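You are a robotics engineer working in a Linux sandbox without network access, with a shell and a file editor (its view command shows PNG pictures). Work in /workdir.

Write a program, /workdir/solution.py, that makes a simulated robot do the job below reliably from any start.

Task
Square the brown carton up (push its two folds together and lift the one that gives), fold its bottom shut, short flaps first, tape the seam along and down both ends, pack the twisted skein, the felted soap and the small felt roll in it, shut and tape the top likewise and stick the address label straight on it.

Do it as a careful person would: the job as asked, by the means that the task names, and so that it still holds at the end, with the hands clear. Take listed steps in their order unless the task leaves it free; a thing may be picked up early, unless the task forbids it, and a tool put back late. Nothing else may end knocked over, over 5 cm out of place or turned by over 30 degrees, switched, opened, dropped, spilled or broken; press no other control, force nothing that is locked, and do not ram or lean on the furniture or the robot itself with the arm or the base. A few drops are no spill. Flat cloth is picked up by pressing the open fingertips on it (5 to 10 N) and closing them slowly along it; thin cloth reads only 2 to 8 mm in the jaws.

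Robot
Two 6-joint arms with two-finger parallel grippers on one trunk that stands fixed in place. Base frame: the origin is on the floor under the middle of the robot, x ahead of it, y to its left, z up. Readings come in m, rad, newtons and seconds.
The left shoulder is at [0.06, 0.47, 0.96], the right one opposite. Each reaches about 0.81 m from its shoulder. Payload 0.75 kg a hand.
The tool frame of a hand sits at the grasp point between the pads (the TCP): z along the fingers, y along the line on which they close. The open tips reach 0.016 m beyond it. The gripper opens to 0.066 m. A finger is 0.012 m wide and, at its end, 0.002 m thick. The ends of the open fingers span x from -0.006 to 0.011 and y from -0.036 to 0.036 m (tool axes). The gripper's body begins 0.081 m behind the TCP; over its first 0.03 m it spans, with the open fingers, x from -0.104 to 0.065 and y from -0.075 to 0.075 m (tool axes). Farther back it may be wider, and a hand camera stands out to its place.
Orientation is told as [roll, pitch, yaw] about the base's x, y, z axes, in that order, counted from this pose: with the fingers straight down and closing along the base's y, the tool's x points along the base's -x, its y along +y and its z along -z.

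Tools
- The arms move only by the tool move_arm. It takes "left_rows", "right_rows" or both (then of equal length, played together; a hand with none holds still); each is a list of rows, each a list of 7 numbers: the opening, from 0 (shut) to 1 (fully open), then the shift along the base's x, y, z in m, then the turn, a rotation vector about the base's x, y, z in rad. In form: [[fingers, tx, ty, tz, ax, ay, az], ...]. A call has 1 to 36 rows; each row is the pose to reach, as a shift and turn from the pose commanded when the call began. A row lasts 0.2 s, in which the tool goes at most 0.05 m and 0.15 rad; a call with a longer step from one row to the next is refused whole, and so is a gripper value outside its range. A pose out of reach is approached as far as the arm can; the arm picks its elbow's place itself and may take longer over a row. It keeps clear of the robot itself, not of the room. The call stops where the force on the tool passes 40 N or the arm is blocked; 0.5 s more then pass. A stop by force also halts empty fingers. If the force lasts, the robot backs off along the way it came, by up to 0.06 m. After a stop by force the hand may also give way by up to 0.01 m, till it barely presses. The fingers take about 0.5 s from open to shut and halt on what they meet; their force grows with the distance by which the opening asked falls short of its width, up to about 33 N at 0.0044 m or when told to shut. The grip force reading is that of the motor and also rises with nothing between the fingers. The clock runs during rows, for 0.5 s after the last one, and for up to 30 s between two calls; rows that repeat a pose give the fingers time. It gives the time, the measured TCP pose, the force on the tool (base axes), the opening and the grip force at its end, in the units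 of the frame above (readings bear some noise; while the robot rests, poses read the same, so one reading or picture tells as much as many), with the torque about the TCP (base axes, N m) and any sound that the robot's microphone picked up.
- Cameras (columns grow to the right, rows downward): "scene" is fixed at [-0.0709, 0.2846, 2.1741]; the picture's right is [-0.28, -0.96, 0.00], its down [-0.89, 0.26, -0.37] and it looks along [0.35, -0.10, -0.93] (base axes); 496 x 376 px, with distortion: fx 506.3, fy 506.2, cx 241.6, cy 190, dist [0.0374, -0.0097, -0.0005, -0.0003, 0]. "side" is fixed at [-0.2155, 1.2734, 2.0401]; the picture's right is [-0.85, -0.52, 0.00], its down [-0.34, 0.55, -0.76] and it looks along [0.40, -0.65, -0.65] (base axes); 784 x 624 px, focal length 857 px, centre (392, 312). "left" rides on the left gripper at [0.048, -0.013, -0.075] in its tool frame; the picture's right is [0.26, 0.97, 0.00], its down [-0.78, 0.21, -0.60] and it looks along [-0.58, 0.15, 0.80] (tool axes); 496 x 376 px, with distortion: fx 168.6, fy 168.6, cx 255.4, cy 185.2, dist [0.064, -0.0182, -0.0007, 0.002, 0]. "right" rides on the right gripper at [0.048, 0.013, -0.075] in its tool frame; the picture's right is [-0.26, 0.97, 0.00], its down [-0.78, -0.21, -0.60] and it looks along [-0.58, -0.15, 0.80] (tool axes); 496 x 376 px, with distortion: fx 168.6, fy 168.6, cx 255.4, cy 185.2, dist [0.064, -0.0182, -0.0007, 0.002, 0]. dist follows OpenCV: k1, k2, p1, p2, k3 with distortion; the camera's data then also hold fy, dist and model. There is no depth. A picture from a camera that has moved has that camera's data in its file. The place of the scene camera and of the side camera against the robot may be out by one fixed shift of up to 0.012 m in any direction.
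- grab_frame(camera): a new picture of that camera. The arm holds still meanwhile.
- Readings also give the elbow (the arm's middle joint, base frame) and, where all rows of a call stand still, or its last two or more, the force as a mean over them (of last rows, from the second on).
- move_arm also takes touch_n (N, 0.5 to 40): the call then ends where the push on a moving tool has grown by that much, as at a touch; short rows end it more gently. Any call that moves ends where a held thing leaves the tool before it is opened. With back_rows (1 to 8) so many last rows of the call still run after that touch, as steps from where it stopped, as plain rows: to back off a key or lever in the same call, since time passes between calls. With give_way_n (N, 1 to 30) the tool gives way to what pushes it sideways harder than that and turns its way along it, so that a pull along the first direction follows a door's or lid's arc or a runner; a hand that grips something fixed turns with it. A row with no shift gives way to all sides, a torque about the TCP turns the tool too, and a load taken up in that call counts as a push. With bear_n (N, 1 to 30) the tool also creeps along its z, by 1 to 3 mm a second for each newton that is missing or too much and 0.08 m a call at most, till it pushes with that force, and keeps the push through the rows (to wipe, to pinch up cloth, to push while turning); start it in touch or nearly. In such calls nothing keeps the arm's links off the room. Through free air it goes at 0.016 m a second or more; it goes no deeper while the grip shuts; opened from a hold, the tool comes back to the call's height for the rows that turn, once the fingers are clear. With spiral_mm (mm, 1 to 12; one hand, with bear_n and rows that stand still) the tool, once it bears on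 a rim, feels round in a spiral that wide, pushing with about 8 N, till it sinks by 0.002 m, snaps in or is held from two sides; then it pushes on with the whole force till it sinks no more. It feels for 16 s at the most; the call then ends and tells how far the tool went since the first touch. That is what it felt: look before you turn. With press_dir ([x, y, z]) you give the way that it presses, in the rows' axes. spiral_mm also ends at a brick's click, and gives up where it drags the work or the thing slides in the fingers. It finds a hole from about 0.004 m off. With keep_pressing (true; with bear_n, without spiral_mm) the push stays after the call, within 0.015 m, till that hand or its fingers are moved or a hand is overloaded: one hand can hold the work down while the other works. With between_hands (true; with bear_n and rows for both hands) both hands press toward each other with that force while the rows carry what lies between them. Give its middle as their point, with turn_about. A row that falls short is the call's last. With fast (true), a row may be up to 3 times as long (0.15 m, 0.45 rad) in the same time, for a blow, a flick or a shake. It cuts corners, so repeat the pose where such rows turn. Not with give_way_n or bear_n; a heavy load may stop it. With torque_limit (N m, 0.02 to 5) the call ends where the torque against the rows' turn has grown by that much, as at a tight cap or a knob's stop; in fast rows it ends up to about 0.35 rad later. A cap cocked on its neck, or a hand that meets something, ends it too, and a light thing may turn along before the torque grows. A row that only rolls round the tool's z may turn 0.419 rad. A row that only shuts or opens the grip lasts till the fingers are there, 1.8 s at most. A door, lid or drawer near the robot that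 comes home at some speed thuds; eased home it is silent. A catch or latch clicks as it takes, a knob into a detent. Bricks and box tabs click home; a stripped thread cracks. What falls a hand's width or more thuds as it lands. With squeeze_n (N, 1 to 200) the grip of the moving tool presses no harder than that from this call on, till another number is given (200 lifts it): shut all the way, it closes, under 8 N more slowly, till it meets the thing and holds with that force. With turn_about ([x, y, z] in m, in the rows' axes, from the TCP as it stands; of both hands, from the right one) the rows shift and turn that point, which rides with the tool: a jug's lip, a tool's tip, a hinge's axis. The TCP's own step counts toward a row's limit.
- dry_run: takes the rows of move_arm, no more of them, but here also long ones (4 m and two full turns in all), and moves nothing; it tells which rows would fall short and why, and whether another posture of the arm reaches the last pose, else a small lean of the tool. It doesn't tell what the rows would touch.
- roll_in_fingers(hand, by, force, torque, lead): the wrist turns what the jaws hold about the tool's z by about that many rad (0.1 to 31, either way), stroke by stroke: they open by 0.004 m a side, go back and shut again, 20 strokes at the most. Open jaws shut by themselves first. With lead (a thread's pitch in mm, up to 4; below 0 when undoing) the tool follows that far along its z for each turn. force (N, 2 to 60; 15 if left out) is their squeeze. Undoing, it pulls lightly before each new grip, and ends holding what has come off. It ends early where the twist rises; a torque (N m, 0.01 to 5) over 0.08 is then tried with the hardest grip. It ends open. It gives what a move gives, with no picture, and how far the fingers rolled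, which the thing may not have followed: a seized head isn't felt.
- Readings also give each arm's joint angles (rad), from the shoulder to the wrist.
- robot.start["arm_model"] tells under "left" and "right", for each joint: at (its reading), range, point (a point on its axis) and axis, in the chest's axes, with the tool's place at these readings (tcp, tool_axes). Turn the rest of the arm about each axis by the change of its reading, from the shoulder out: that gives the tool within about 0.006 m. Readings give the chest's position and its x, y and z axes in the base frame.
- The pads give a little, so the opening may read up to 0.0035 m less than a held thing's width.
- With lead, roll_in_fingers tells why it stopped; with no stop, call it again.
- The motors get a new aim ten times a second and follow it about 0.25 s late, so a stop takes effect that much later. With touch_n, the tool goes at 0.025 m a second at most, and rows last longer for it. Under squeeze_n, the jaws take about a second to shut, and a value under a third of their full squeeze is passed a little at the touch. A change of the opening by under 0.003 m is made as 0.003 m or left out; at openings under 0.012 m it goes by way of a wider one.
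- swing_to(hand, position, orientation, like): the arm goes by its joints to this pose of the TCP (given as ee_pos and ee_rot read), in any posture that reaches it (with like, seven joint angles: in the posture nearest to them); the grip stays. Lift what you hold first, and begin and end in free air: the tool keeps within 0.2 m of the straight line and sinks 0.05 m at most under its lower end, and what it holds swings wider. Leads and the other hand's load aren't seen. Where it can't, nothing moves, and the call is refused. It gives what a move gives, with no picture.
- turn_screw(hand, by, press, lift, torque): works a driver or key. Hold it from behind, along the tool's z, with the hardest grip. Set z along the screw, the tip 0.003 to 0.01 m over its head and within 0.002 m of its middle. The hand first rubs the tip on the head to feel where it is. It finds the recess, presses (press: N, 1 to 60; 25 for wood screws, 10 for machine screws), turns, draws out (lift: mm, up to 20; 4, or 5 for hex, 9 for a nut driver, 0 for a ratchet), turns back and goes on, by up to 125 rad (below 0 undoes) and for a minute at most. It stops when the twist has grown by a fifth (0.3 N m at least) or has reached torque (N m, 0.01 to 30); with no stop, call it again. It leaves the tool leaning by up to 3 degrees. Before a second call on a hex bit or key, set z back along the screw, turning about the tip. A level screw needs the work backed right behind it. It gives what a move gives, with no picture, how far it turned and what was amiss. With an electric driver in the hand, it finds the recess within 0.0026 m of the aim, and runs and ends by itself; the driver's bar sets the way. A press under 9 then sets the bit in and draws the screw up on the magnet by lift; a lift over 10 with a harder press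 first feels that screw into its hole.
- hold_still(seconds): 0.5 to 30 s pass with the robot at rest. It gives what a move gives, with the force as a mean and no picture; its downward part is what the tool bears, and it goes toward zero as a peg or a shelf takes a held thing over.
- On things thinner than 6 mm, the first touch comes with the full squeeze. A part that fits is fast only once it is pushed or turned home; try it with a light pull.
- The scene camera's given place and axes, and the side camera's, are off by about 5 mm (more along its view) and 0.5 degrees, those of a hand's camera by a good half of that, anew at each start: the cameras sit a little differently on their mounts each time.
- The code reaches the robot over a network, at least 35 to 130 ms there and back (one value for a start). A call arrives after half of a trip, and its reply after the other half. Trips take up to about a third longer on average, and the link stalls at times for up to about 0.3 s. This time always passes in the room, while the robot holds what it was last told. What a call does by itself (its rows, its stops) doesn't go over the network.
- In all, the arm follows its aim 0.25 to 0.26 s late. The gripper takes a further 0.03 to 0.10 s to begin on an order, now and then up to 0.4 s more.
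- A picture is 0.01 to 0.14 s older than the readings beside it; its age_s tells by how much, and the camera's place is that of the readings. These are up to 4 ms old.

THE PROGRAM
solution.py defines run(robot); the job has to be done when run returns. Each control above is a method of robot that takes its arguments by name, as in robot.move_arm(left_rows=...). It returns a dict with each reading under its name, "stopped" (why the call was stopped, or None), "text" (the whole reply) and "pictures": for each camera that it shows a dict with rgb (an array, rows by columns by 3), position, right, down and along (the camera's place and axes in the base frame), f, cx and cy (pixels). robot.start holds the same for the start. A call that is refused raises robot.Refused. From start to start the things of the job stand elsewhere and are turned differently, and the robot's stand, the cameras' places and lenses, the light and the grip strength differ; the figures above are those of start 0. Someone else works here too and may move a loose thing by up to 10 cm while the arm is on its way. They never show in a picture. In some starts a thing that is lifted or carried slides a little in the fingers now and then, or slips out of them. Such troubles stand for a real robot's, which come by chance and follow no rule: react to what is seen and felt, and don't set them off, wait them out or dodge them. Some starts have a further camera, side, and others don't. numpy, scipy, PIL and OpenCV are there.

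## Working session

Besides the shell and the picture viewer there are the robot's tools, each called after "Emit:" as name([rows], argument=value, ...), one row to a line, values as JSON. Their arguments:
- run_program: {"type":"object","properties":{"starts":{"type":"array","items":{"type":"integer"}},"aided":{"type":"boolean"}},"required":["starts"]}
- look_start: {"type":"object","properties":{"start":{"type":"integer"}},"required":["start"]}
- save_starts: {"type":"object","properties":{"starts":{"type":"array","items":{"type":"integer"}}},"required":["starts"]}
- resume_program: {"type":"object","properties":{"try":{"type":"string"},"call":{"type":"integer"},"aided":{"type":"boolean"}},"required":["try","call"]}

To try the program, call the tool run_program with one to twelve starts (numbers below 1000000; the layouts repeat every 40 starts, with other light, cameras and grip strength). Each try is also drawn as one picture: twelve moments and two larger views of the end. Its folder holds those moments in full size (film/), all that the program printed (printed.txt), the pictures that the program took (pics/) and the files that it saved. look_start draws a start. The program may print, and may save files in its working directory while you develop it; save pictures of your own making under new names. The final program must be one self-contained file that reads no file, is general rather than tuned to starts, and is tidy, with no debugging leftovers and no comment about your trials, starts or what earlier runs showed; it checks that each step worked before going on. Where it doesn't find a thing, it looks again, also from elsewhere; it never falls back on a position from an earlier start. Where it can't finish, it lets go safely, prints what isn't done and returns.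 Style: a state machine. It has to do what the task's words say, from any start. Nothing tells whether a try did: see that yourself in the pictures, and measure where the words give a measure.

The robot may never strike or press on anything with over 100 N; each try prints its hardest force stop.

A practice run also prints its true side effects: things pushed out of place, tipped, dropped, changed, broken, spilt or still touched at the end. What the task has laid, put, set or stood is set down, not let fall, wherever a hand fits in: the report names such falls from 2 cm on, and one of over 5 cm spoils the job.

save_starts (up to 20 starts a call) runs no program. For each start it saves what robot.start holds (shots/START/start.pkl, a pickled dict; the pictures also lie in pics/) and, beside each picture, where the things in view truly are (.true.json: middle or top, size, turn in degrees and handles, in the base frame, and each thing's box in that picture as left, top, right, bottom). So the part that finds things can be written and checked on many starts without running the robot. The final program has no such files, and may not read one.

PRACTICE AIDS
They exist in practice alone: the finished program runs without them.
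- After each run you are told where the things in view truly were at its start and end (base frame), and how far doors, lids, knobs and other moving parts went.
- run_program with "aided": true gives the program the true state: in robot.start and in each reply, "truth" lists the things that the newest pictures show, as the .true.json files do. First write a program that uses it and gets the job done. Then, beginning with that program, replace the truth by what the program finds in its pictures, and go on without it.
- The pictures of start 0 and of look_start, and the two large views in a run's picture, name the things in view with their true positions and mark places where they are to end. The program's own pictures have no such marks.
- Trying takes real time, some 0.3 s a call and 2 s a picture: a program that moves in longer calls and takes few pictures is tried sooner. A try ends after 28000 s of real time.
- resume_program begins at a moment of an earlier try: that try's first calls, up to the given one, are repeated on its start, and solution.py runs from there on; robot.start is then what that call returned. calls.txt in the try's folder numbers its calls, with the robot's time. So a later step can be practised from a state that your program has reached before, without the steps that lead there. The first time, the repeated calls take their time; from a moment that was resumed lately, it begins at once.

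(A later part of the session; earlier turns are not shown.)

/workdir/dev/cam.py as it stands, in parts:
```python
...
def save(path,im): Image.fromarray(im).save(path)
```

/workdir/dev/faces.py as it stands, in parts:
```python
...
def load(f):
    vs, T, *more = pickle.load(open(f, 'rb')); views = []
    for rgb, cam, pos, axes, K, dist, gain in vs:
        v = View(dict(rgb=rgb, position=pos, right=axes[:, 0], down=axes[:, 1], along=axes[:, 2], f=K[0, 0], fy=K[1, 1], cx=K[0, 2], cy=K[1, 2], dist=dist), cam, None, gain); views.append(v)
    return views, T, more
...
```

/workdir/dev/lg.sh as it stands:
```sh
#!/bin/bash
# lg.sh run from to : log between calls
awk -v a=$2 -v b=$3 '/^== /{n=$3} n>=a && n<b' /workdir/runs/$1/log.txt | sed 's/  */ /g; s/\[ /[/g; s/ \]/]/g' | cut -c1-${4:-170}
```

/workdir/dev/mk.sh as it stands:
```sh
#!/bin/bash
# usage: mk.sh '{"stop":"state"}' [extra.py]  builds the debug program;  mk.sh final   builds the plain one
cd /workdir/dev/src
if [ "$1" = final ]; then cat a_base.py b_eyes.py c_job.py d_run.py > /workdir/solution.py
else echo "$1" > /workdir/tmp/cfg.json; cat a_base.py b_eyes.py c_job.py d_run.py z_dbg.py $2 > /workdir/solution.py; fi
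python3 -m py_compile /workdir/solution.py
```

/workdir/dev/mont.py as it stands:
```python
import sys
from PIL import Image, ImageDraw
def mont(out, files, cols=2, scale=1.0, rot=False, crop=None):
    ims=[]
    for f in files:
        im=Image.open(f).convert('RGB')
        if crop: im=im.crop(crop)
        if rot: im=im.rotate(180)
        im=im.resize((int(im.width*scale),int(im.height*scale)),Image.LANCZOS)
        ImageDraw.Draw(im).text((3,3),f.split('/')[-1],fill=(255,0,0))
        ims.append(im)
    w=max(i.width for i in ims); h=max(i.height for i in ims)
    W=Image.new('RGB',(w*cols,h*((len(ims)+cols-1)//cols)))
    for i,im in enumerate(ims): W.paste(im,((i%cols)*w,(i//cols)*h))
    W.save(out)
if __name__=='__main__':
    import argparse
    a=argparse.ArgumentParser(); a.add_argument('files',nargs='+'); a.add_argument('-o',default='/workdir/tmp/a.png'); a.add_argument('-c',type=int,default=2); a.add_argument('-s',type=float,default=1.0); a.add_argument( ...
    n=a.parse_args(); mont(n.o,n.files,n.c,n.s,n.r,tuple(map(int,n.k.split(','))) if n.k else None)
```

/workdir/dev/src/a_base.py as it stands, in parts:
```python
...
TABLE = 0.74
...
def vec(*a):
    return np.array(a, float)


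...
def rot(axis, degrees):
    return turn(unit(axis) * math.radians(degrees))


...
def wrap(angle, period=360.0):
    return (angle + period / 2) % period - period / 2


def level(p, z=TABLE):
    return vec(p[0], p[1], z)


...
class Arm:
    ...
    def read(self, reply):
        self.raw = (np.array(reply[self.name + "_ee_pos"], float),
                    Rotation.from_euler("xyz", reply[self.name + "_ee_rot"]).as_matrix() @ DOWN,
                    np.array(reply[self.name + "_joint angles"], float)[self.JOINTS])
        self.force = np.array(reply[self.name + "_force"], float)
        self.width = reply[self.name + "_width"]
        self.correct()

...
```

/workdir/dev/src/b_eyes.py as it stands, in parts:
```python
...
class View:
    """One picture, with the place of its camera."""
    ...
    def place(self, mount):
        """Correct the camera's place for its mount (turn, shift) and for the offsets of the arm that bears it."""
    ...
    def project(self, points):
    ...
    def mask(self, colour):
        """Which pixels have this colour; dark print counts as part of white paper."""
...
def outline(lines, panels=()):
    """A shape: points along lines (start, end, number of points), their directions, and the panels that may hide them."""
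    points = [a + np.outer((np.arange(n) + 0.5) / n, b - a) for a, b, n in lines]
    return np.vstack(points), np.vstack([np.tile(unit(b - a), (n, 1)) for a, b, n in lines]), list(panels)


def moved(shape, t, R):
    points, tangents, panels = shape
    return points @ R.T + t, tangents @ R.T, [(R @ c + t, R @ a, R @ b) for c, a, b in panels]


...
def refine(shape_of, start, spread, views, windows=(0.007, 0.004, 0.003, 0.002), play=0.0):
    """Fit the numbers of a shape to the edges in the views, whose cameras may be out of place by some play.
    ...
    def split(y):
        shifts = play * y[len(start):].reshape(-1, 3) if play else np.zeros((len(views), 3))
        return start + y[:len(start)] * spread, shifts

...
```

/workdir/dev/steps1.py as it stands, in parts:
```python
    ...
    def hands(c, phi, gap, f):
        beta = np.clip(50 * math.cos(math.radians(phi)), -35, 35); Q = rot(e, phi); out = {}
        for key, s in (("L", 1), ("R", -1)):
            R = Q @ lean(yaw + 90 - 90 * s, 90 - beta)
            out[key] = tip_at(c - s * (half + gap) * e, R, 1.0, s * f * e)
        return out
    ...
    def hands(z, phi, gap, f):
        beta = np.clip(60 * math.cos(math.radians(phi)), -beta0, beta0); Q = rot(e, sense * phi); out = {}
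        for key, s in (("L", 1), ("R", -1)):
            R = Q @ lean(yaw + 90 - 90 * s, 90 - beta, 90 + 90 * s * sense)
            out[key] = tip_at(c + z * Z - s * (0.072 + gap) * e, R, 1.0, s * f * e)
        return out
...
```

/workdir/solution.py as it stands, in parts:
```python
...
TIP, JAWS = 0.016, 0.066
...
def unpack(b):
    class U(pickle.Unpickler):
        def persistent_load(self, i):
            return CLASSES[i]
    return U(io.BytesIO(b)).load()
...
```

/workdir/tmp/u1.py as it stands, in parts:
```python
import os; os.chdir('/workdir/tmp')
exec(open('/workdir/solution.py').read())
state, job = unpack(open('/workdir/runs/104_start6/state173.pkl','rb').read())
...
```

```bash
cd /workdir && ls runs/123_start37/pics | awk -F_ '$1>=500 && $1<=540' | tr '\n' ' '; ls runs/123_start37/spot*; sed -n 1,190p dev/src/z_dbg.py | cut -c1-210
```

```text
503_right.json 503_right.png 505_right.json 505_right.png 507_right.json 507_right.png 509_right.json 509_right.png 511_right.json 511_right.png 513_right.json 513_right.png 515_right.json 515_right.png 517_right.json 517_right.png 519_right.json 519_right.png 523_right.json 523_right.png 530_left.json 530_left.png 531_right.json 531_right.png 532_scene.json 532_scene.png 534_left.json 534_left.png 535_right.json 535_right.png 536_scene.json 536_scene.png 537_left.json 537_left.png 538_right.json 538_right.png 539_scene.json 539_scene.png runs/123_start37/spot034.pkl
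runs/123_start37/spot165.pkl
runs/123_start37/spot275.pkl
runs/123_start37/spot298.pkl
runs/123_start37/spot321.pkl
runs/123_start37/spot437.pkl
runs/123_start37/spot440.pkl
runs/123_start37/spot504.pkl
runs/123_start37/spot507.pkl
runs/123_start37/spot536.pkl
runs/123_start37/spot539.pkl
runs/123_start37/spot565.pkl
runs/123_start37/spot568.pkl
runs/123_start37/spot595.pkl
runs/123_start37/spot598.pkl
runs/123_start37/spot626.pkl
runs/123_start37/spot629.pkl
runs/123_start37/spot656.pkl
runs/123_start37/spot659.pkl
runs/123_start37/spot686.pkl
runs/123_start37/spot689.pkl
runs/123_start37/spot719.pkl


# ---------------------------------------------------------------- development aids
import pickle, time, os, glob, traceback, json
np.set_printoptions(precision=3, suppress=True, linewidth=200)
CFG = json.load(open("/workdir/tmp/cfg.json"))
LOG = open("log.txt", "w")
def log(*a):
    print(*a, file=LOG, flush=True)
SAID = collections.Counter()
def say(*a):
    kind = str(a[0]).split()[0]; SAID[kind] += 1
    if SAID[kind] <= CFG.get("lines", 3) or kind == "File": print(*a)
    log(*a)
class Spy:
    Refused = Exception
    def __init__(self, robot):
        self.robot, self.start, self.n, self.truth, self.last, self.Refused = robot, robot.start, 0, {}, robot.start, robot.Refused
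    def move_arm(self, **k):
        self.n += 1; self.last = self.robot.move_arm(**k); r = self.last["stopped"]
        with open("forces.txt", "a") as f: print(self.n, *(v for s in ("left", "right") for key in ("_joint angles", "_force", "_wrist_torque") for v in self.last[s + key]), file=f)
        if r and "limit" in r: log("  TEXT", self.last["text"][:400].replace("\n", " | "))
        if r: (log if "as much as was asked" in r or "left the tool" in r and not (JOB[0].R.holds or "left hand" in r) else say)(f"  STOP {self.n}", r[8:90])
        for line in self.last["text"].split("\n"):
            if "out of reach" in line: log("  FAR", line[:10], line[58:260])
        return self.last
    def swing_to(self, **k):
        self.n += 1; self.last = self.robot.swing_to(**k); log(f" [{self.n} flip {k['hand']}]", self.last["stopped"]); return self.last
    def grab_frame(self, **k):
        self.n += 1; r = self.robot.grab_frame(**k)
        self.truth.update({t["name"]: {**t, "n": self.n} for t in r.get("truth", [])}); return r
    def __getstate__(self):
        return {k: v for k, v in self.__dict__.items() if k in ("n", "truth")}
    def fresh(self, age=3):
        return {k: t for k, t in self.truth.items() if t["n"] > self.n - age}
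_row = Arm.row
def row(self, p, R, gain):
    miss = self.ik(p, R)[1]
    if miss > 0.002:
        self.missed = max(getattr(self, "missed", 0), miss)
    return _row(self, p, R, gain)
Arm.row = row
_go = Hands.go
SHORTS = {"left bottom flap": "lb", "right bottom flap": "rb", "front bottom flap": "fb", "back bottom flap": "bb", "left top flap": "lt", "right top flap": "rt", "front top flap": "ft", "back top flap": "bt", 
def peek(hands, cams=None):
    spy = hands.robot; cams = cams or CFG.get("cams", ["scene"]); n0 = spy.n
    for c in cams: spy.grab_frame(camera=c)
    T = spy.fresh(len(cams)); c = T.get("brown carton"); spy.n = n0
    for t in T.values(): t["n"] = n0 - 10
    A = {SHORTS[k[13:]]: round(t["now"], 1) for k, t in T.items() if k[13:] in SHORTS}
    out = " ".join(f"{k}{v}" for k, v in sorted(A.items()) if v) + (f" c {c['centre']} {c['yaw']:.0f} t{c.get('tilt')}" if c else "")
    for name in CFG.get("things", []):
        t = T.get(NAMES[name]); out += f" {name} {t['centre']} {t['yaw']:.0f} t{t.get('tilt')}" if t else ""
    t, job = T.get("teal tape gun"), JOB[0]
    if t and c and hands.R.holds == "gun" and job.seat:
        G = hands.R.R @ job.seat[1]; a, b = unit(G @ vec(-0.093, -0.018, 0)), unit(np.subtract(t["handles"][0], t["centre"]))
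        G = turn(np.cross(a, b)) @ G; r = t["centre"] + G @ ROLLER; mid, yaw = true_middle(T, job.carton); e = heading(yaw)
        out += f" ROLLER {(1000 * vec((r - mid) @ e, (r - mid) @ heading(yaw + 90), r[2] - job.carton.top[2])).round()} psi {wrap(math.degrees(math.atan2(G[2, 0], -G[:, 0] @ e)) + 180) - 180:.0f} err {((hands.R
    log("      ", out); return T
JOB = [None]
def true_middle(T, carton):
    c, e = np.array(T["brown carton"]["centre"]), heading(T["brown carton"]["yaw"])
    n = np.cross(Z, e); n *= np.sign(n @ (carton.middle - c))
    return c + 0.072 * n, carton.yaw + wrap(T["brown carton"]["yaw"] - carton.yaw, 180)
def go(self, ways, *a, **k):
    import sys
    f = sys._getframe(1); where = f"{f.f_code.co_name}:{f.f_lineno}"
    if f.f_code.co_name in CFG.get("peek", []):
        ways = {x: [w] if isinstance(w, tuple) else list(w) for x, w in ways.items()}; n = max(map(len, ways.values())); m = CFG.get("every", 1)
        for i in range(0, n, m):
            go1(self, {x: w[min(i, len(w) - 1):i + m] for x, w in ways.items()}, where, *a, **{**k, "free": k.get("free") and i + m >= n}); peek(self)
    else:
        go1(self, ways, where, *a, **k)
def go1(self, ways, where, *a, **k):
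    n = len(self.heard)
    r = None
    try:
        _go(self, ways, *a, **k)
    except Stopped as ex:
        r = ex
    log(f" [{self.robot.n} {self.robot.last['time_s']:.0f}s {where}]", *(f"{x.name[0]} {x.tip} e{((x.p - x.aim[0]) * 1000).round().astype(int)} r{np.degrees(norm(rotvec(x.R @ x.aim[1].T))):.0f} F{x.force.round(
    for x in ways:
        if getattr(x, "missed", 0):
            (say if x.missed > 0.008 else log)(f"  REACH {where} {x.name} short {x.missed:.3f} to {x.aim[0]} q {x.aim_q.round(2)}"); x.missed = 0.0
        if norm(x.q - x.aim_q) > 0.5:
            say(f"  OFF {self.robot.n} {where} {x.name} q {x.q.round(2)} aim {x.aim_q.round(2)}")
    if self.heard[n:]:
        log("   heard", self.heard[n:][:200])
    if r:
        log("  ^ raised in", where); raise r
Hands.go = go
_choose = Hands.choose
def choose(self, arm, *a, **k):
    r = _choose(self, arm, *a, **k); (say if r[2] > 3.5 else log)(f"  choose {arm.name}", [round(float(v), 3) for v in r[0]], r[1].round(1), f"{r[2]:.2f}"); return r
Hands.choose = choose
SPY = [None]
def dump(tag, views, *more):
    pickle.dump(([(v.rgb, v.camera, v.position, v.axes, v.K, v.dist, v.gain) for v in views], SPY[0].fresh(len(views)), *more), open(f"{tag}{SPY[0].n:03d}.pkl", "wb"))
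def carton_error(c, numbers, T):
    k = Carton(c.pose, 0, 0, 0); k.numbers = numbers; out = []
    for f in range(4):
        m = k.crease(f)[0]
        t = min((t for n, t in T.items() if n.endswith("flap")), key=lambda t: norm(m - t["pivot"]), default=None)
        out.append("?" if not t or norm(m - t["pivot"]) > 0.045 else f"{'{:.0f},{:.0f},{:.0f}'.format(*((m - t['pivot']) * 1000))}@{numbers[4 + f]:.0f}/{t['now']:.0f}")
    return " ".join(out)
_fit = Carton.fit
def fit(self, views, span, doubt=()):
    t0 = time.process_time(); numbers, share = _fit(self, views, span, doubt)
    if self.pose == "lying": dump("fit", views, self.pose, self.numbers.copy(), span, doubt, numbers)
    log(f"  fit {SPY[0].n} {self.pose} {numbers[0]:.3f} {numbers[1]:.3f} {numbers[2]:.0f} sh{numbers[3]:.0f} q{share:.2f}", carton_error(self, numbers, SPY[0].fresh()), f"{time.process_time() - t0:.0f}s")
    return numbers, share
Carton.fit = fit
_find_carton = find_carton
def find_carton(cartons, views, flaps, widest):
    numbers, share, c = _find_carton(cartons, views, flaps, widest); e = carton_error(c, numbers, SPY[0].fresh())
    dump("fit", views, c.pose, c.numbers.copy(), widest, flaps, numbers)
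    bad = share < 0.72 or SPY[0].truth and ("?" in e or any(max(map(abs, v[:3])) > 14 or abs(v[3] - v[4]) > 14 and min(v[3:]) < 82 for v in (list(map(float, re.split("[,@/]", w))) for w in e.split())))
    (say if CFG.get("fits") or bad else log)(f"  FIT {SPY[0].n} {c.pose[:3]} {numbers[0]:.3f} {numbers[1]:.3f} {numbers[2]:.0f} sh{numbers[3]:.0f} q{share:.2f}", e if SPY[0].truth else numbers[4:].round())
    return numbers, share, c
_find_flat = find_flat
def find_flat(views, *a):
    p, share = _find_flat(views, *a); t = SPY[0].fresh(len(views)).get("brown carton")
    log("  flat", p, f"{share:.2f}", t and (t["centre"], t["yaw"])); return p, share
NAMES = dict(skein='twisted skein', roll='small felt roll', soap='felted soap', gun='teal tape gun', label='address label')
_spot = spot
_tape_shown = Carton.tape_shown
def tape_shown(self, views):
    import sys
    if sys._getframe(1).f_code.co_name == "fit": return _tape_shown(self, views)
    r = _tape_shown(self, views); dump("tape", views, self.pose, self.numbers); (log if r.min() > 0.25 else say)("  tape", r.round(2)); return r
Carton.tape_shown = tape_shown
_init = Trouble.__init__
def init(self, *a):
    _init(self, *a); log("  TROUBLE", *a)
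Trouble.__init__ = init
_watch = Job.watch
def watch(self, *a, **k):
    _watch(self, *a, **k); c = self.carton
    if len(a) < 2: log("  tips", *(((x.tip - c.top) @ rot(Z, c.yaw) * 1000).round() for x in (self.L, self.R) if x not in a))
Job.watch = watch
def spot(name, views, *a, **k):
    p, score = _spot(name, views, *a, **k); t = SPY[0].fresh(len(views) * 2).get(NAMES[name])
    if len(views) < 5: dump("spot", views, name, a, p)
    log("  spot", name, p, f"{score:.2f}", t and f"err {((p[:2] - t['centre'][:2]) * 1000).round()} {wrap(p[2] - t['yaw'] - 90 * (name == 'label'), 180):.0f}"); return p, score
_held = find_held_gun
def find_held_gun(view, p, R):
    seat, share = _held(view, p, R); (share < 0.7) and dump("held", [view], p, R, seat)
    log(f"  held {np.degrees(np.arcsin(seat[1][2, 0])):.0f}/{np.degrees(np.arctan2(seat[1][1, 0], seat[1][0, 0])):.0f} roller {(seat[0] + seat[1] @ ROLLER)} q{share:.2f}"); return seat, share
def key(r):
    return np.r_[r["left_ee_pos"], r["right_ee_pos"], r["left_ee_rot"], r["right_ee_rot"], r["time_s"] * 0.002]
def run(robot):
    spy = SPY[0] = Spy(robot); job, state = Job(spy), "survey"; JOB[0] = job
    if robot.start["time_s"] > 1:
        f = min(sorted(glob.glob("/workdir/runs/*/state*.key"), reverse=True), key=lambda f: round(norm(np.loadtxt(f) - key(robot.start)), 3))
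        state, old = unpack(open(f[:-3] + "pkl", "rb").read()); print("resumed", f[14:], state, f"{norm(np.loadtxt(f) - key(robot.start)):.3f}")
        if norm(np.loadtxt(f) - key(robot.start)) > 0.05: return
        state = CFG.get("as", {}).get(state, state)
        spy.n, spy.truth = old.hands.robot.n, old.hands.robot.truth; old.hands.robot = spy
        for k, v in old.homes.items():
            if not isinstance(v, tuple): old.homes[k] = v, [w[:2] for w in (old.R if k == "gun" else old.L).way_back]
        if "taped" not in old.__dict__: old.taped = set(CFG.get("taped", []))
        old.go = old.hands.go; old.hands.heard = ''; job.__dict__.update(old.__dict__)
    trail, seen = [], {}
    try:
        while state != "done":
            open(f"state{spy.n:03d}.pkl", "wb").write(pack((state, job))); np.savetxt(f"state{spy.n:03d}.key", key(spy.last))
            log("==", state, spy.n); trail.append(f"{state.replace('fold_', '')}@{spy.n}"); seen[state] = seen.get(state, 0) + 1
            if not hasattr(job, state) or seen[state] > CFG.get('max', 5) or state == CFG.get("stop") and seen[state] >= CFG.get("nth", 1) and len(trail) > 1:
                break
            state = job.step(state)
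    except Exception:
        say("".join(traceback.format_exc().splitlines(True)[-4:]))
    print(" ".join(trail), "->", state)
import io
CLASSES = dict(Job=Job, Hands=Hands, Arm=Arm, Eyes=Eyes, Carton=Carton, Spy=Spy)
def pack(x):
    class P(pickle.Pickler):
        def persistent_id(self, o):
            return o.__name__ if isinstance(o, type) and o in CLASSES.values() else None
    go_, x[1].go = x[1].go, None
    b = io.BytesIO(); P(b).dump(x); x[1].go = go_; return b.getvalue()
def unpack(b):
    class U(pickle.Unpickler):
        def persistent_load(self, i):
            return CLASSES[i]
    return U(io.BytesIO(b)).load()
_roll_tape = Job.roll_tape
def roll_tape(self, *st):
    n = _roll_tape(self, *st); log(f" rips{n}"); return n
Job.roll_tape = roll_tape
```

```bash
cd /workdir && cat dev/ov.py; cat dev/faces.py | head -30; cat > tmp/lab1.py <<'E'
import sys,pickle,glob
sys.path.insert(0,'/workdir')
exec(open('/workdir/dev/src/a_base.py').read()+open('/workdir/dev/src/b_eyes.py').read())
def mk(t):
    rgb,cam,pos,axes,K,dist,gain=t
    v=View(dict(rgb=rgb,position=pos,right=axes[:,0],down=axes[:,1],along=axes[:,2],f=K[0,0],fy=K[1,1],cx=K[0,2],cy=K[1,2],dist=dist),cam,None,gain); return v
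if __name__=="__main__":
  ims=[]
  for f in sys.argv[1:]:
    vs,T,name,a,p=pickle.load(open(f,'rb')); v=mk(vs[0]); t=T['address label']
    im=v.rgb.copy(); m=v.mask('white')
    im=cv2.resize(im,None,fx=2,fy=2); m=cv2.resize(m,None,fx=2,fy=2,interpolation=0)
    cv2.drawContours(im,cv2.findContours(m,cv2.RETR_LIST,cv2.CHAIN_APPROX_SIMPLE)[0],-1,(0,0,255),1)
    for c,yaw,col in ((np.array(t['centre']),t['yaw']+90,(0,255,0)),(level(p,TABLE+0.075),p[2],(255,0,0))):
        P=np.array([c+rot(Z,yaw)@vec(x*0.057,y*0.038,0) for x,y in ((1,1),(1,-1),(-1,-1),(-1,1))])
        cv2.polylines(im,[np.rint(v.project(P)*2).astype(np.int32)],True,col,1)
    print(t)
    ims.append(im[::-1,::-1])
  cv2.imwrite('/workdir/tmp/a.png',cv2.resize(np.hstack(ims),None,fx=0.75,fy=0.75)[...,::-1])
E
python3 tmp/lab1.py runs/123_start37/spot507.pkl $(grep -l . /dev/null; ls runs/123_start33/spot*.pkl | tail -4 | head -1)
```

```text
"""ov.py dumps: overlay of fitted carton on the views"""
exec(open('/workdir/dev/faces.py').read().split('if __name__')[0])
def overlay(views, c, numbers, raw=False):
    ims = []
    for v in views:
        pts, tg, panels = c.shape(numbers); px = v.project(pts); seen = v.sees(pts, panels)
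        lo, hi = np.clip(px.min(0) - 15, 0, None), np.minimum(px.max(0) + 15, v.rgb.shape[1::-1]); mid = (lo + hi) / 2; size = max(hi - lo); k = 440 / size
        M = np.array([[k, 0, 220 - k * mid[0]], [0, k, 220 - k * mid[1]]]); im = cv2.warpAffine(v.rgb, M, (440, 440), flags=cv2.INTER_CUBIC)
        if not raw:
            for p in px[seen]: cv2.circle(im, tuple(int(round(x)) for x in M @ (*p, 1)), 1, (0, 255, 255), -1)
        ims.append(im[::-1, ::-1] if v.camera != "scene" else im)
    return np.hstack(ims)
if __name__ == "__main__":
    rows = []
    for f in sys.argv[1:]:
        a, b = f.split('/'); f = f"/workdir/runs/{a.replace('_', '_start')}/fit{b}.pkl"
        views, T, more = load(f); c = Carton(more[0], 0, 0, 0); rows.append(overlay(views, c, more[-1]))
    Image.fromarray(np.vstack(rows)).save('/workdir/tmp/a.png')
"""usage: faces.py dump.pkl ... : rectified far wall, top, near wall per view"""
exec(open('/workdir/dev/off.py').read())
def load(f):
    vs, T, *more = pickle.load(open(f, 'rb')); views = []
    for rgb, cam, pos, axes, K, dist, gain in vs:
        v = View(dict(rgb=rgb, position=pos, right=axes[:, 0], down=axes[:, 1], along=axes[:, 2], f=K[0, 0], fy=K[1, 1], cx=K[0, 2], cy=K[1, 2], dist=dist), cam, None, gain); views.append(v)
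    return views, T, more
def unfolded(c, v):
    s = np.arange(-0.21, 0.21, 0.001); y = np.arange(-0.08, 0.08, 0.001)
    P = np.stack(np.broadcast_arrays(np.clip(s, -0.109, 0.109)[None], -y[:, None], -np.maximum(np.abs(s) - 0.109, 0)[None]), -1) @ rot(Z, c.yaw).T + c.top
    px = v.project(P).astype(np.float32); im = cv2.remap(v.rgb, px[..., 0], px[..., 1], cv2.INTER_LINEAR)
    loc = (v.position - c.top) @ rot(Z, c.yaw)
    if loc[0] < 0.115: im[:, s > 0.109] = 0
    if loc[0] > -0.115: im[:, s < -0.109] = 0
    for t in (-0.159, -0.139, 0.139, 0.159): im[:6, np.abs(s - t) < 0.0006] = 255
    return im
if __name__ == "__main__":
    rows = []
    for f in sys.argv[1:]:
        views, T, more = load(f); c = Carton(more[0], 0, 0, 0); c.numbers = more[-1]
        rows.append(np.hstack([unfolded(c, v) for v in views]))
    Image.fromarray(np.vstack(rows)).save('/workdir/tmp/a.png')
{'name': 'address label', 'centre': [0.489, -0.518, 0.815], 'size': [0.076, 0.114, 0.0], 'yaw': -113.0, 'tilt': 0, 'foot_top_z': [0.814, 0.816], 'n': 507}
{'name': 'address label', 'centre': [0.371, -0.537, 0.815], 'size': [0.076, 0.114, 0.0], 'yaw': -56.0, 'tilt': 0, 'foot_top_z': [0.814, 0.816], 'n': 534}
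```

View /workdir/tmp/a.png

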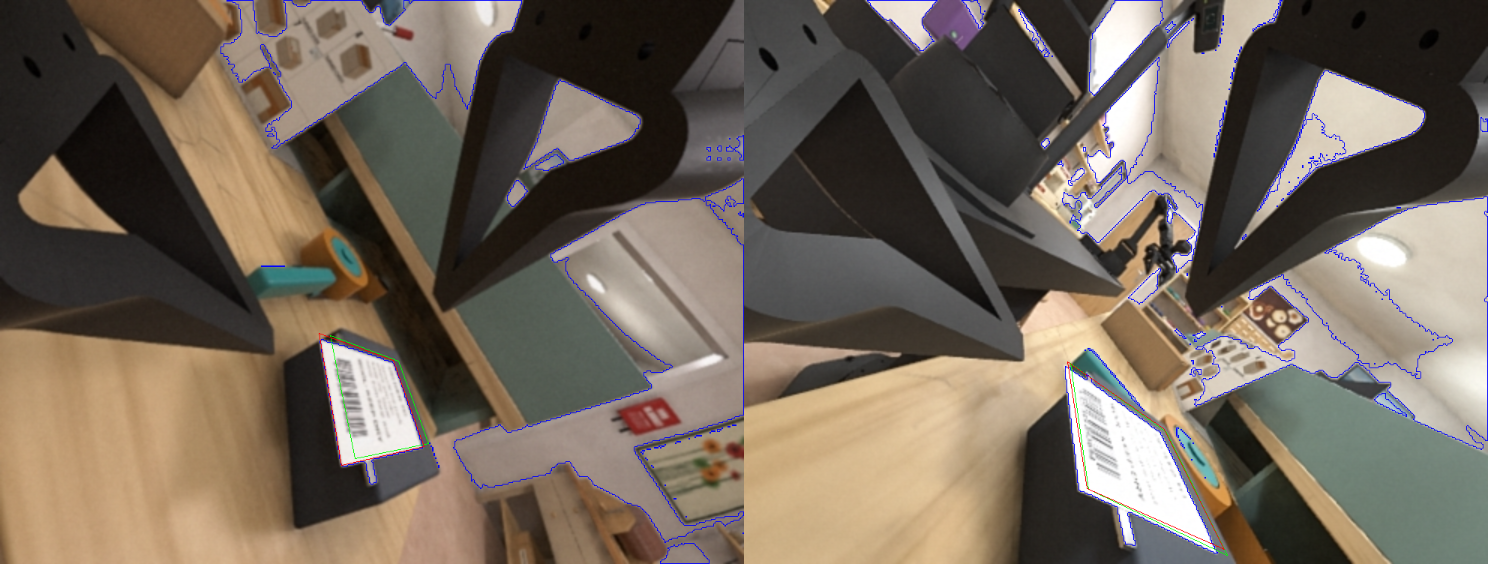

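```bash
cd /workdir && cat > tmp/lab2.py <<'E'
exec(open('/workdir/dev/faces.py').read().split('if __name__')[0])
import glob
def label_edge(view, place):
    corners = [vec(0.057 * a, 0.038 * b, 0) for a, b in ((1, 1), (1, -1), (-1, -1), (-1, 1))]
    shape = outline([(corners[k - 1], corners[k], 20) for k in range(4)])
    return refine(lambda x: moved(shape, x[:3], rot(Z, x[3])), vec(*level(place, TABLE + 0.075), place[2]), (0.03, 0.03, 0.03, 8), [view], (0.008, 0.005, 0.003, 0.002, 0.002))
for f in sorted(glob.glob('/workdir/runs/1[012]*/spot*.pkl')):
    views,T,more=load(f)
    if more[0]!='label' or len(more[1])>2 or 'address label' not in T: continue
    p=more[2]; t=T['address label']; x,s=label_edge(views[0],p)
    print(f[14:], views[0].position.round(2), 'spot',((p[:2]-t['centre'][:2])*1000).round(), 'fit',((x[:3]-t['centre'])*1000).round(), round(wrap(x[3]-t['yaw']-90,180),1), round(s,2))
E
python3 tmp/lab2.py | awk '!s[$1 ~ /37/ ? substr($1,1,11) NR%6 : $1]++' | cut -c1-130; grep -n "stick_label" runs/123_start33/log.txt | head -1; grep "FIT 5[3-9]" runs/123_start33/log.txt | cut -c1-30;  grep -A12 "== stick_label" runs/123_start15/log.txt | grep FIT | cut -c1-30; grep -A12 "== stick_label" runs/123_start24/log.txt | grep FIT | cut -c1-30
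```

```text
115_start12/spot464.pkl [ 0.4 -0.4  0.9] spot [ 1. -1.] fit [ 1.  0. -1.] 0.4 0.6
115_start14/spot524.pkl [ 0.3 -0.3  0.9] spot [-1.  2.] fit [-2.  1. -3.] -0.2 0.74
115_start9/spot498.pkl [ 0.3 -0.5  0.9] spot [-7. -2.] fit [-5. -4. -4.] 1.1 0.68
117_start13/spot537.pkl [ 0.4 -0.2  0.9] spot [-0.  3.] fit [ 3.  2. -2.] 0.6 0.72
117_start17/spot468.pkl [ 0.4 -0.5  0.9] spot [7. 3.] fit [7. 2. 0.] -0.9 0.52
117_start19/spot476.pkl [ 0.4 -0.5  0.9] spot [-1.  6.] fit [-2.  6.  1.] 0.5 0.7
117_start48/spot474.pkl [ 0.4 -0.5  0.9] spot [-11.  -3.] fit [-8. -6. -3.] -0.7 0.77
123_start15/spot548.pkl [ 0.3 -0.4  0.9] spot [-9.  7.] fit [-9.  7.  1.] 0.2 0.77
123_start16/spot728.pkl [ 0.3 -0.6  0.9] spot [2. 3.] fit [ 1.  1. -1.] 0.7 0.5
123_start24/spot480.pkl [ 0.3 -0.2  0.9] spot [-2.  5.] fit [-2.  3.  1.] -0.9 0.68
123_start33/spot534.pkl [ 0.3 -0.7  0.9] spot [-2.  0.] fit [-2. -1. -3.] 0.7 0.76
123_start37/spot507.pkl [ 0.3 -0.5  0.9] spot [-12.   4.] fit [-7. -0. -4.] -1.2 0.57
123_start37/spot539.pkl [ 0.3 -0.5  0.9] spot [-12.   4.] fit [-6. -1. -4.] -1.3 0.52
123_start37/spot568.pkl [ 0.3 -0.5  0.9] spot [-12.   4.] fit [-7. -1. -4.] -1.4 0.6
123_start37/spot598.pkl [ 0.3 -0.5  0.9] spot [-12.   4.] fit [-6. -0. -4.] -1.2 0.57
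123_start37/spot629.pkl [ 0.3 -0.5  0.9] spot [-12.   4.] fit [-8. -0. -3.] -1.0 0.52
123_start37/spot659.pkl [ 0.3 -0.5  0.9] spot [-13.   4.] fit [-7. -0. -4.] -1.5 0.61
621:== stick_label 540
  FIT 551 upr 0.385 0.017 -24 
  FIT 561 upr 0.387 0.018 -24 
  FIT 574 upr 0.387 0.018 -23 
  FIT 563 upr 0.391 0.011 -26 
  FIT 499 upr 0.387 0.029 -24 
```

```bash
cd /workdir && sed -i 's/    return refine(lambda x: moved(shape/    view.robot[:] = 0\n&/' tmp/lab2.py && python3 tmp/lab2.py | awk '!s[$1 ~ /37/ ? substr($1,1,11) NR%3 : $1]++' | cut -c1-130; python3 - <<'E'
exec(open('/workdir/dev/faces.py').read().split('if __name__')[0])
ims=[load(f'/workdir/runs/{f}.pkl')[0][1].rgb[::-1,::-1] for f in ('123_start33/fit551','123_start15/fit563','123_start37/fit523')]
Image.fromarray(np.hstack(ims)).save('/workdir/tmp/a.png')
E
```

```text
115_start12/spot464.pkl [ 0.4 -0.4  0.9] spot [ 1. -1.] fit [ 1. -0. -1.] -0.0 0.8
115_start14/spot524.pkl [ 0.3 -0.3  0.9] spot [-1.  2.] fit [-3.  1. -2.] -0.0 0.8
115_start9/spot498.pkl [ 0.3 -0.5  0.9] spot [-7. -2.] fit [-6. -4. -2.] 0.0 0.8
117_start13/spot537.pkl [ 0.4 -0.2  0.9] spot [-0.  3.] fit [-1.  4.  2.] 0.3 0.8
117_start17/spot468.pkl [ 0.4 -0.5  0.9] spot [7. 3.] fit [ 6.  2. -1.] 0.1 0.8
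117_start19/spot476.pkl [ 0.4 -0.5  0.9] spot [-1.  6.] fit [-5.  7.  3.] -0.1 0.8
117_start48/spot474.pkl [ 0.4 -0.5  0.9] spot [-11.  -3.] fit [-13.  -7.  -1.] -1.1 0.8
123_start15/spot548.pkl [ 0.3 -0.4  0.9] spot [-9.  7.] fit [-9.  7.  1.] 0.2 0.77
123_start16/spot728.pkl [ 0.3 -0.6  0.9] spot [2. 3.] fit [-3. -2.  1.] -0.1 0.8
123_start24/spot480.pkl [ 0.3 -0.2  0.9] spot [-2.  5.] fit [-2.  4.  1.] -1.0 0.71
123_start33/spot534.pkl [ 0.3 -0.7  0.9] spot [-2.  0.] fit [-3. -1. -3.] 0.2 0.8
123_start37/spot507.pkl [ 0.3 -0.5  0.9] spot [-12.   4.] fit [-10.   2.  -3.] 0.1 0.8
123_start37/spot539.pkl [ 0.3 -0.5  0.9] spot [-12.   4.] fit [-10.   2.  -3.] 0.2 0.79
123_start37/spot568.pkl [ 0.3 -0.5  0.9] spot [-12.   4.] fit [-10.   2.  -3.] 0.2 0.79
```

View /workdir/tmp/a.png

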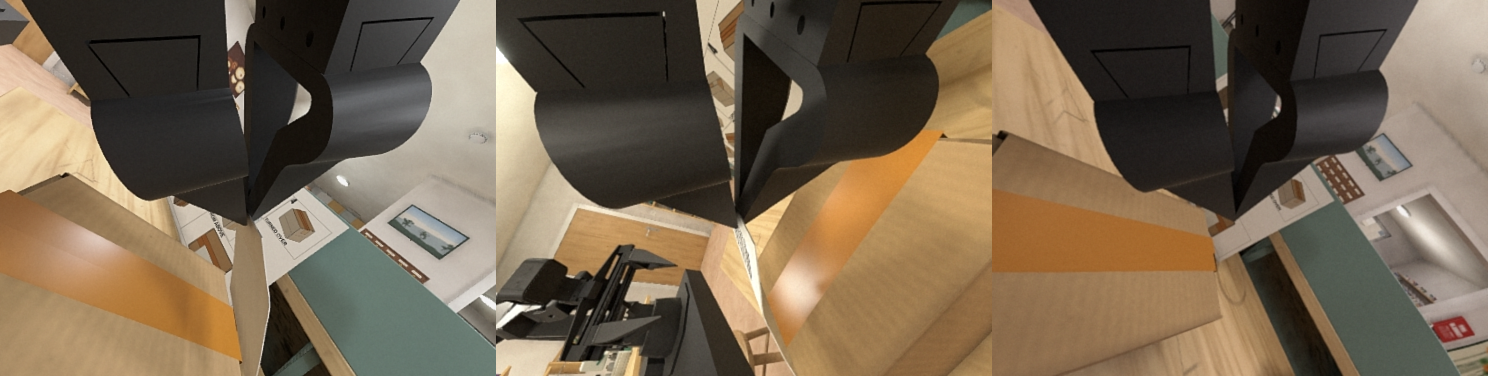

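```bash
cd /workdir && dev/mk.sh '{"stop":"stick_label","lines":2,"peek":["take_label","jaws"],"every":1,"cams":["right"],"things":["label"]}'
```

```text
(no output)
```

Emit:
resume_program(try="123_start37", call=504, aided=true)

```text
start 37: the program ran to its end; ended at 879 s after 21 calls; force stops 0; side effects: none; picture: runs/124_start37/film.png
truly, at the start (base frame, m): twisted skein middle [0.38, 0.365, 0.758], turned -71.0 degrees; brown carton inside top [0.448, -0.002, 0.813], turned -97.0 degrees; felted soap middle [0.579, 0.317, 0.756], turned -58.0 degrees; small felt roll middle [0.511, 0.186, 0.759], turned -50.0 degrees; address label middle [0.489, -0.518, 0.815], turned -113.0 degrees; brown carton back bottom flap middle [0.389, -0.136, 0.751], turned to 0.0 degrees (shut 90.0, open 0.0); brown carton right bottom flap middle [0.389, -0.171, 0.744], turned to -0.0 degrees (shut 90.0, open 0.0); brown carton front bottom flap middle [0.406, 0.003, 0.742], turned to 0.0 degrees (shut 90.0, open 0.0); brown carton left bottom flap middle [0.415, 0.038, 0.748], turned to 0.0 degrees (shut 90.0, open 0.0); brown carton back wall middle [0.475, -0.146, 0.751], turned to 178.0 degrees (shut 90.0, open 0.0); brown carton right wall middle [0.47, -0.181, 0.744], turned to 2.0 degrees (shut 90.0, open 0.0); brown carton left wall middle [0.496, 0.027, 0.748], turned to 2.0 degrees (shut 90.0, open 0.0); brown carton back top flap middle [0.56, -0.157, 0.751], turned to 0.0 degrees (shut 90.0, open 0.0); brown carton right top flap middle [0.552, -0.191, 0.744], turned to -0.0 degrees (shut 90.0, open 0.0); brown carton front top flap middle [0.578, -0.018, 0.742], turned to 0.0 degrees (shut 90.0, open 0.0); brown carton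 left top flap middle [0.578, 0.017, 0.748], turned to 0.0 degrees (shut 90.0, open 0.0)
truly, at the end (base frame, m): brown carton middle [0.396, -0.052, 0.792], turned 159.0 degrees; twisted skein middle [0.384, -0.026, 0.766], turned -21.0 degrees; brown carton inside top [0.421, 0.015, 0.748], turned 159.0 degrees; felted soap middle [0.419, 0.054, 0.762], turned -28.0 degrees; small felt roll middle [0.387, 0.016, 0.775], turned -23.0 degrees; address label middle [0.489, -0.518, 0.815], turned -113.0 degrees; label feeder middle [0.512, -0.529, 0.777], turned -113.0 degrees; brown carton right top flap middle [0.357, 0.038, 0.839], turned to 90.0 degrees (shut 90.0, open 0.0); brown carton right wall middle [0.324, 0.052, 0.792], turned to 92.3 degrees (shut 90.0, open 0.0); brown carton back top flap middle [0.44, 0.046, 0.843], turned to 90.3 degrees (shut 90.0, open 0.0); brown carton back wall middle [0.452, 0.08, 0.792], turned to 87.7 degrees (shut 90.0, open 0.0); brown carton front top flap middle [0.408, -0.019, 0.843], turned to 90.3 degrees (shut 90.0, open 0.0); brown carton right bottom flap middle [0.357, 0.038, 0.745], turned to 89.7 degrees (shut 90.0, open 0.0); brown carton back bottom flap middle [0.44, 0.046, 0.742], turned to 90.0 degrees (shut 90.0, open 0.0); brown carton left top flap middle [0.491, -0.01, 0.839], turned to 90.0 degrees (shut 90.0, open 0.0); teal tape gun middle [0.61, -0.352, 0.769], turned 6.0 degrees
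truly, parts that move: brown carton back bottom flap turns from 90 (shut) to 0 (open) degrees: 0 at the start, 0 to 90.3 on the way, 90 at the end; brown carton right bottom flap turns from 90 (shut) to 0 (open) degrees: -0 at the start, -0 to 154.9 on the way, 89.7 at the end; brown carton front bottom flap turns from 90 (shut) to 0 (open) degrees: 0 at the start, -4.1 to 90.5 on the way, 90 at the end; brown carton left bottom flap turns from 90 (shut) to 0 (open) degrees: 0 at the start, -1.7 to 105.1 on the way, 89.7 at the end; brown carton back wall turns from 90 (shut) to 0 (open) degrees: 178 at the start, 45 to 178 on the way, 87.7 at the end; brown carton right wall turns from 90 (shut) to 0 (open) degrees: 2 at the start, 2 to 135 on the way, 92.3 at the end; brown carton left wall turns from 90 (shut) to 0 (open) degrees: 2 at the start, 2 to 135 on the way, 92.3 at the end; brown carton back top flap turns from 90 (shut) to 0 (open) degrees: 0 at the start, -36.9 to 90.3 on the way, 90.3 at the end
resumed 123_start37/state504.key take_label 0.010
take_label@504 stick_label@518 -> stick_label
```

```bash
cd /workdir && dev/lg.sh 124_start37 500 560 130; ls runs/124_start37/pics/*right.png | tr '\n' ' '; f=($(ls runs/124_start37/pics/*right.png | tail -7)); python3 dev/mont.py -r -c 3 -s 1.0 ${f[0]} ${f[1]} ${f[3]}
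```

```text
== take_label 504
 choose right [0.0, -90.0, 0.0] [0.4 -0.1 2.7 -1.9 0.7 1.] 0.57
 [505 866s travel:523] r [0.381 -0.47 0.875] e[-2 -1 4] r0 F[4 3 -3] w0.066
 spot label [0.477 -0.514 -22.882] 0.84 err [-12. 4.] 0
 [508 867s take_label:2032] r [0.398 -0.478 0.819] e[-1 3 -2] r1 F[-4 0 3] w0.046
 W92.3 Wb87.7 bb90.0 bt90.3 ft90.3 lt90.0 rb89.7 rt90.0 c [0.396, -0.052, 0.792] 159 t90 label [0.489, -0.518, 0.815] -113 t0
 [509 868s settle:407] r [0.401 -0.482 0.824] e[1 -1 2] r1 F[-1 0 -5] w0.046
 [510 869s settle:407] r [0.399 -0.482 0.822] e[0 -1 1] r0 F[-1 0 -5] w0.046
 [511 871s take_label:2034] r [0.437 -0.499 0.82] e[1 -2 -1] r0 F[-4 0 2] w0.046
 W92.3 Wb87.7 bb90.0 bt90.3 ft90.3 lt90.0 rb89.7 rt90.0 c [0.396, -0.052, 0.792] 159 t90 label [0.489, -0.518, 0.815] -113 t0
 [512 872s settle:407] r [0.437 -0.499 0.821] e[1 -2 0] r1 F[3 0 -2] w0.046
 [513 872s settle:407] r [0.436 -0.497 0.821] e[0 0 0] r0 F[2 1 -5] w0.046
 [514 873s jaws:396] r [0.436 -0.495 0.822] e[0 2 1] r1 F[5 2 -5] w0.0
 W92.3 Wb87.7 bb90.0 bt90.3 ft90.3 lt90.0 rb89.7 rt90.0 c [0.396, -0.052, 0.792] 159 t90 label [0.489, -0.518, 0.815] -113 t0
 [515 874s jaws:396] r [0.436 -0.495 0.822] e[0 2 1] r1 F[4 2 -5] w0.0
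 W92.3 Wb87.7 bb90.0 bt90.3 ft90.3 lt90.0 rb89.7 rt90.0 c [0.396, -0.052, 0.792] 159 t90 label [0.489, -0.518, 0.815] -113 t0
 [516 875s jaws:396] r [0.436 -0.495 0.822] e[0 2 1] r1 F[4 1 -5] w0.0
 W92.3 Wb87.7 bb90.0 bt90.3 ft90.3 lt90.0 rb89.7 rt90.0 c [0.396, -0.052, 0.792] 159 t90 label [0.489, -0.518, 0.815] -113 t0
 [517 876s jaws:396] r [0.436 -0.495 0.822] e[0 2 1] r1 F[4 1 -5] w0.0
 W92.3 Wb87.7 bb90.0 bt90.3 ft90.3 lt90.0 rb89.7 rt90.0 c [0.396, -0.052, 0.792] 159 t90 label [0.489, -0.518, 0.815] -113 t0
 [518 879s take_label:2038] r [0.426 -0.493 0.912] e[-1 0 1] r0 F[0 0 -4] w0.0
 W92.3 Wb87.7 bb90.0 bt90.3 ft90.3 lt90.0 rb89.7 rt90.0 c [0.396, -0.052, 0.792] 159 t90 label [0.489, -0.518, 0.815] -113 t0
== stick_label 518
runs/124_start37/pics/557_right.png runs/124_start37/pics/560_right.png runs/124_start37/pics/564_right.png runs/124_start37/pics/568_right.png runs/124_start37/pics/570_right.png runs/124_start37/pics/572_right.png runs/124_start37/pics/574_right.png runs/124_start37/pics/576_right.png 
```

View /workdir/tmp/a.png

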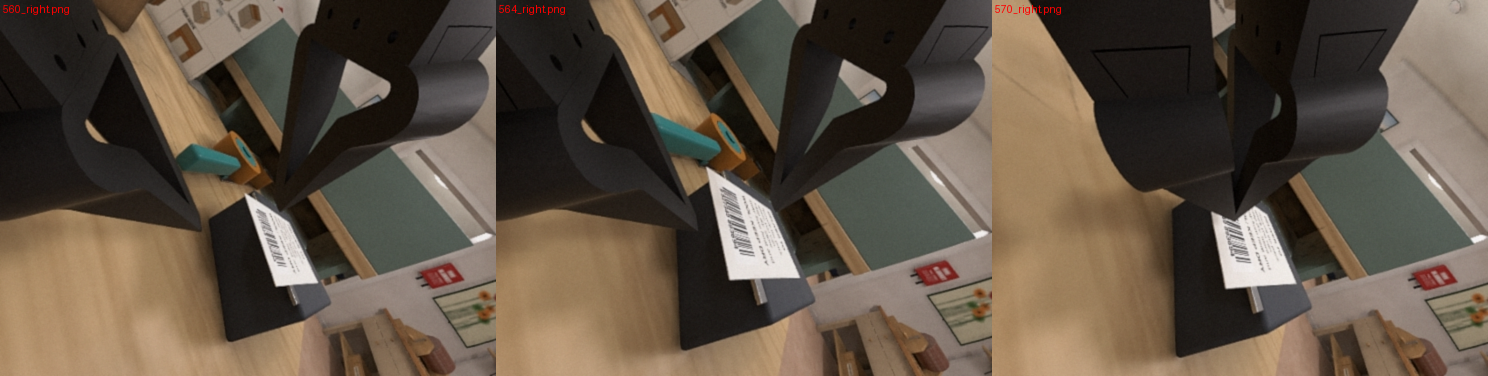

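```bash
cd /workdir && cat runs/124_start37/pics/564_right.json | head -c 700; cat > tmp/lab3.py <<'E'
src=open('/workdir/solution.py').read().replace('LOG = open("log.txt", "w")','LOG=open("/dev/null","w")')
exec(src)
import json
st,job=unpack(open('/workdir/runs/124_start37/state518.pkl','rb').read())
print(job.eyes.mounts['right'], job.R.offset, job.R.shift)
corners = [vec(0.057 * a, 0.038 * b, 0) for a, b in ((1, 1), (1, -1), (-1, -1), (-1, 1))]
shape = outline([(corners[k - 1], corners[k], 20) for k in range(4)])
place=job.places['label']; Rt=rot(Z,place[2])@job.label_grip
# camera in tool
C=np.column_stack([[-0.26,0.97,0],[-0.78,-0.21,-0.60],[-0.58,-0.15,0.80]]); C=Rotation.from_matrix(C).as_matrix(); c=vec(0.048,0.013,-0.075)
for n,tip in ((560,(0.398,-0.478,0.819)),(564,(0.437,-0.499,0.82)),(570,(0.436,-0.495,0.822))):
    j=json.load(open(f'/workdir/runs/124_start37/pics/{n}_right.json')); rgb=cv2.imread(f'/workdir/runs/124_start37/pics/{n}_right.png')[...,::-1]
    p=vec(*tip)-TIP*Rt[:,2]; A=Rt@C
    j.update(rgb=rgb,position=p+Rt@c,right=A[:,0],down=A[:,1],along=A[:,2])
    if 'f' not in j: print(j.keys())
    v=View(j,'right').place(job.eyes.mounts['right']); v.robot[:]=0
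    x=vec(*level(place,TABLE+0.073),place[2])
    for _ in range(2): x,s=refine(lambda x: moved(shape, x[:3], rot(Z, x[3])), x, (0.03,0.03,0.03,8),[v],(0.008,0.005,0.003,0.002,0.002))
    print(n,s,'tip in label frame',((tip-x[:3])@rot(Z,x[3])*1000).round(1),x)
E
python3 tmp/lab3.py
```

```text
{"position": [0.3365, -0.5161, 0.8623], "right": [-0.4267, 0.4812, -0.7658], "down": [0.0005, 0.8468, 0.5319], "along": [0.9044, 0.2266, -0.3615], "f": 168.6, "cx": 255.4, "cy": 185.2, "fy": 168.6, "dist": [0.064, -0.0182, -0.0007, 0.002, 0], "model": "radial", "age_s": 0.019}[-0.004 -0.003 -0.002 -0.001 -0.003  0.001] [ 0.006  0.002 -0.005 -0.023  0.029 -0.006] [ 0.     0.003 -0.006]
560 0.8 tip in label frame [-87.8   2.8   6.4] [  0.478  -0.514   0.813 -22.505]
564 0.79 tip in label frame [-46.9  -1.6   7.1] [  0.481  -0.515   0.813 -22.131]
570 0.69 tip in label frame [-48.4   1.3   8.9] [  0.48   -0.515   0.813 -22.939]
```

```bash
cd /workdir && cat >> tmp/lab3.py <<'E'
    if n==564:
        xs=np.arange(-0.08,0.04,0.0003); ys=np.arange(-0.07,0.07,0.0003)
        P=np.stack(np.broadcast_arrays(xs[None],ys[:,None],-0.0005),-1)@rot(Z,x[3]).T+x[:3]
        px=v.project(P).astype(np.float32); im=cv2.remap(v.rgb,px[...,0],px[...,1],cv2.INTER_CUBIC); im=(255*(im/255.)**0.55).astype(np.uint8)
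        for t in range(-70,-20,10): im[:, int((t/1000+0.08)/0.0003)][::4]=(255,0,0)
        big=cv2.resize(v.rgb[::-1,::-1][210:376,170:340],None,fx=2.8,fy=2.8,interpolation=cv2.INTER_CUBIC); big=(255*(big/255.)**0.55).astype(np.uint8)
        h=min(len(im),len(big)); cv2.imwrite('/workdir/tmp/a.png',np.hstack([im[:h],big[:h]])[...,::-1])
print(job.hands.robot.truth['label feeder'])
E
python3 tmp/lab3.py | tail -1
```

```text
{'name': 'label feeder', 'centre': [0.512, -0.529, 0.777], 'size': [0.12, 0.118, 0.075], 'yaw': -113.0, 'tilt': 0, 'foot_top_z': [0.74, 0.815], 'n': 508}
```

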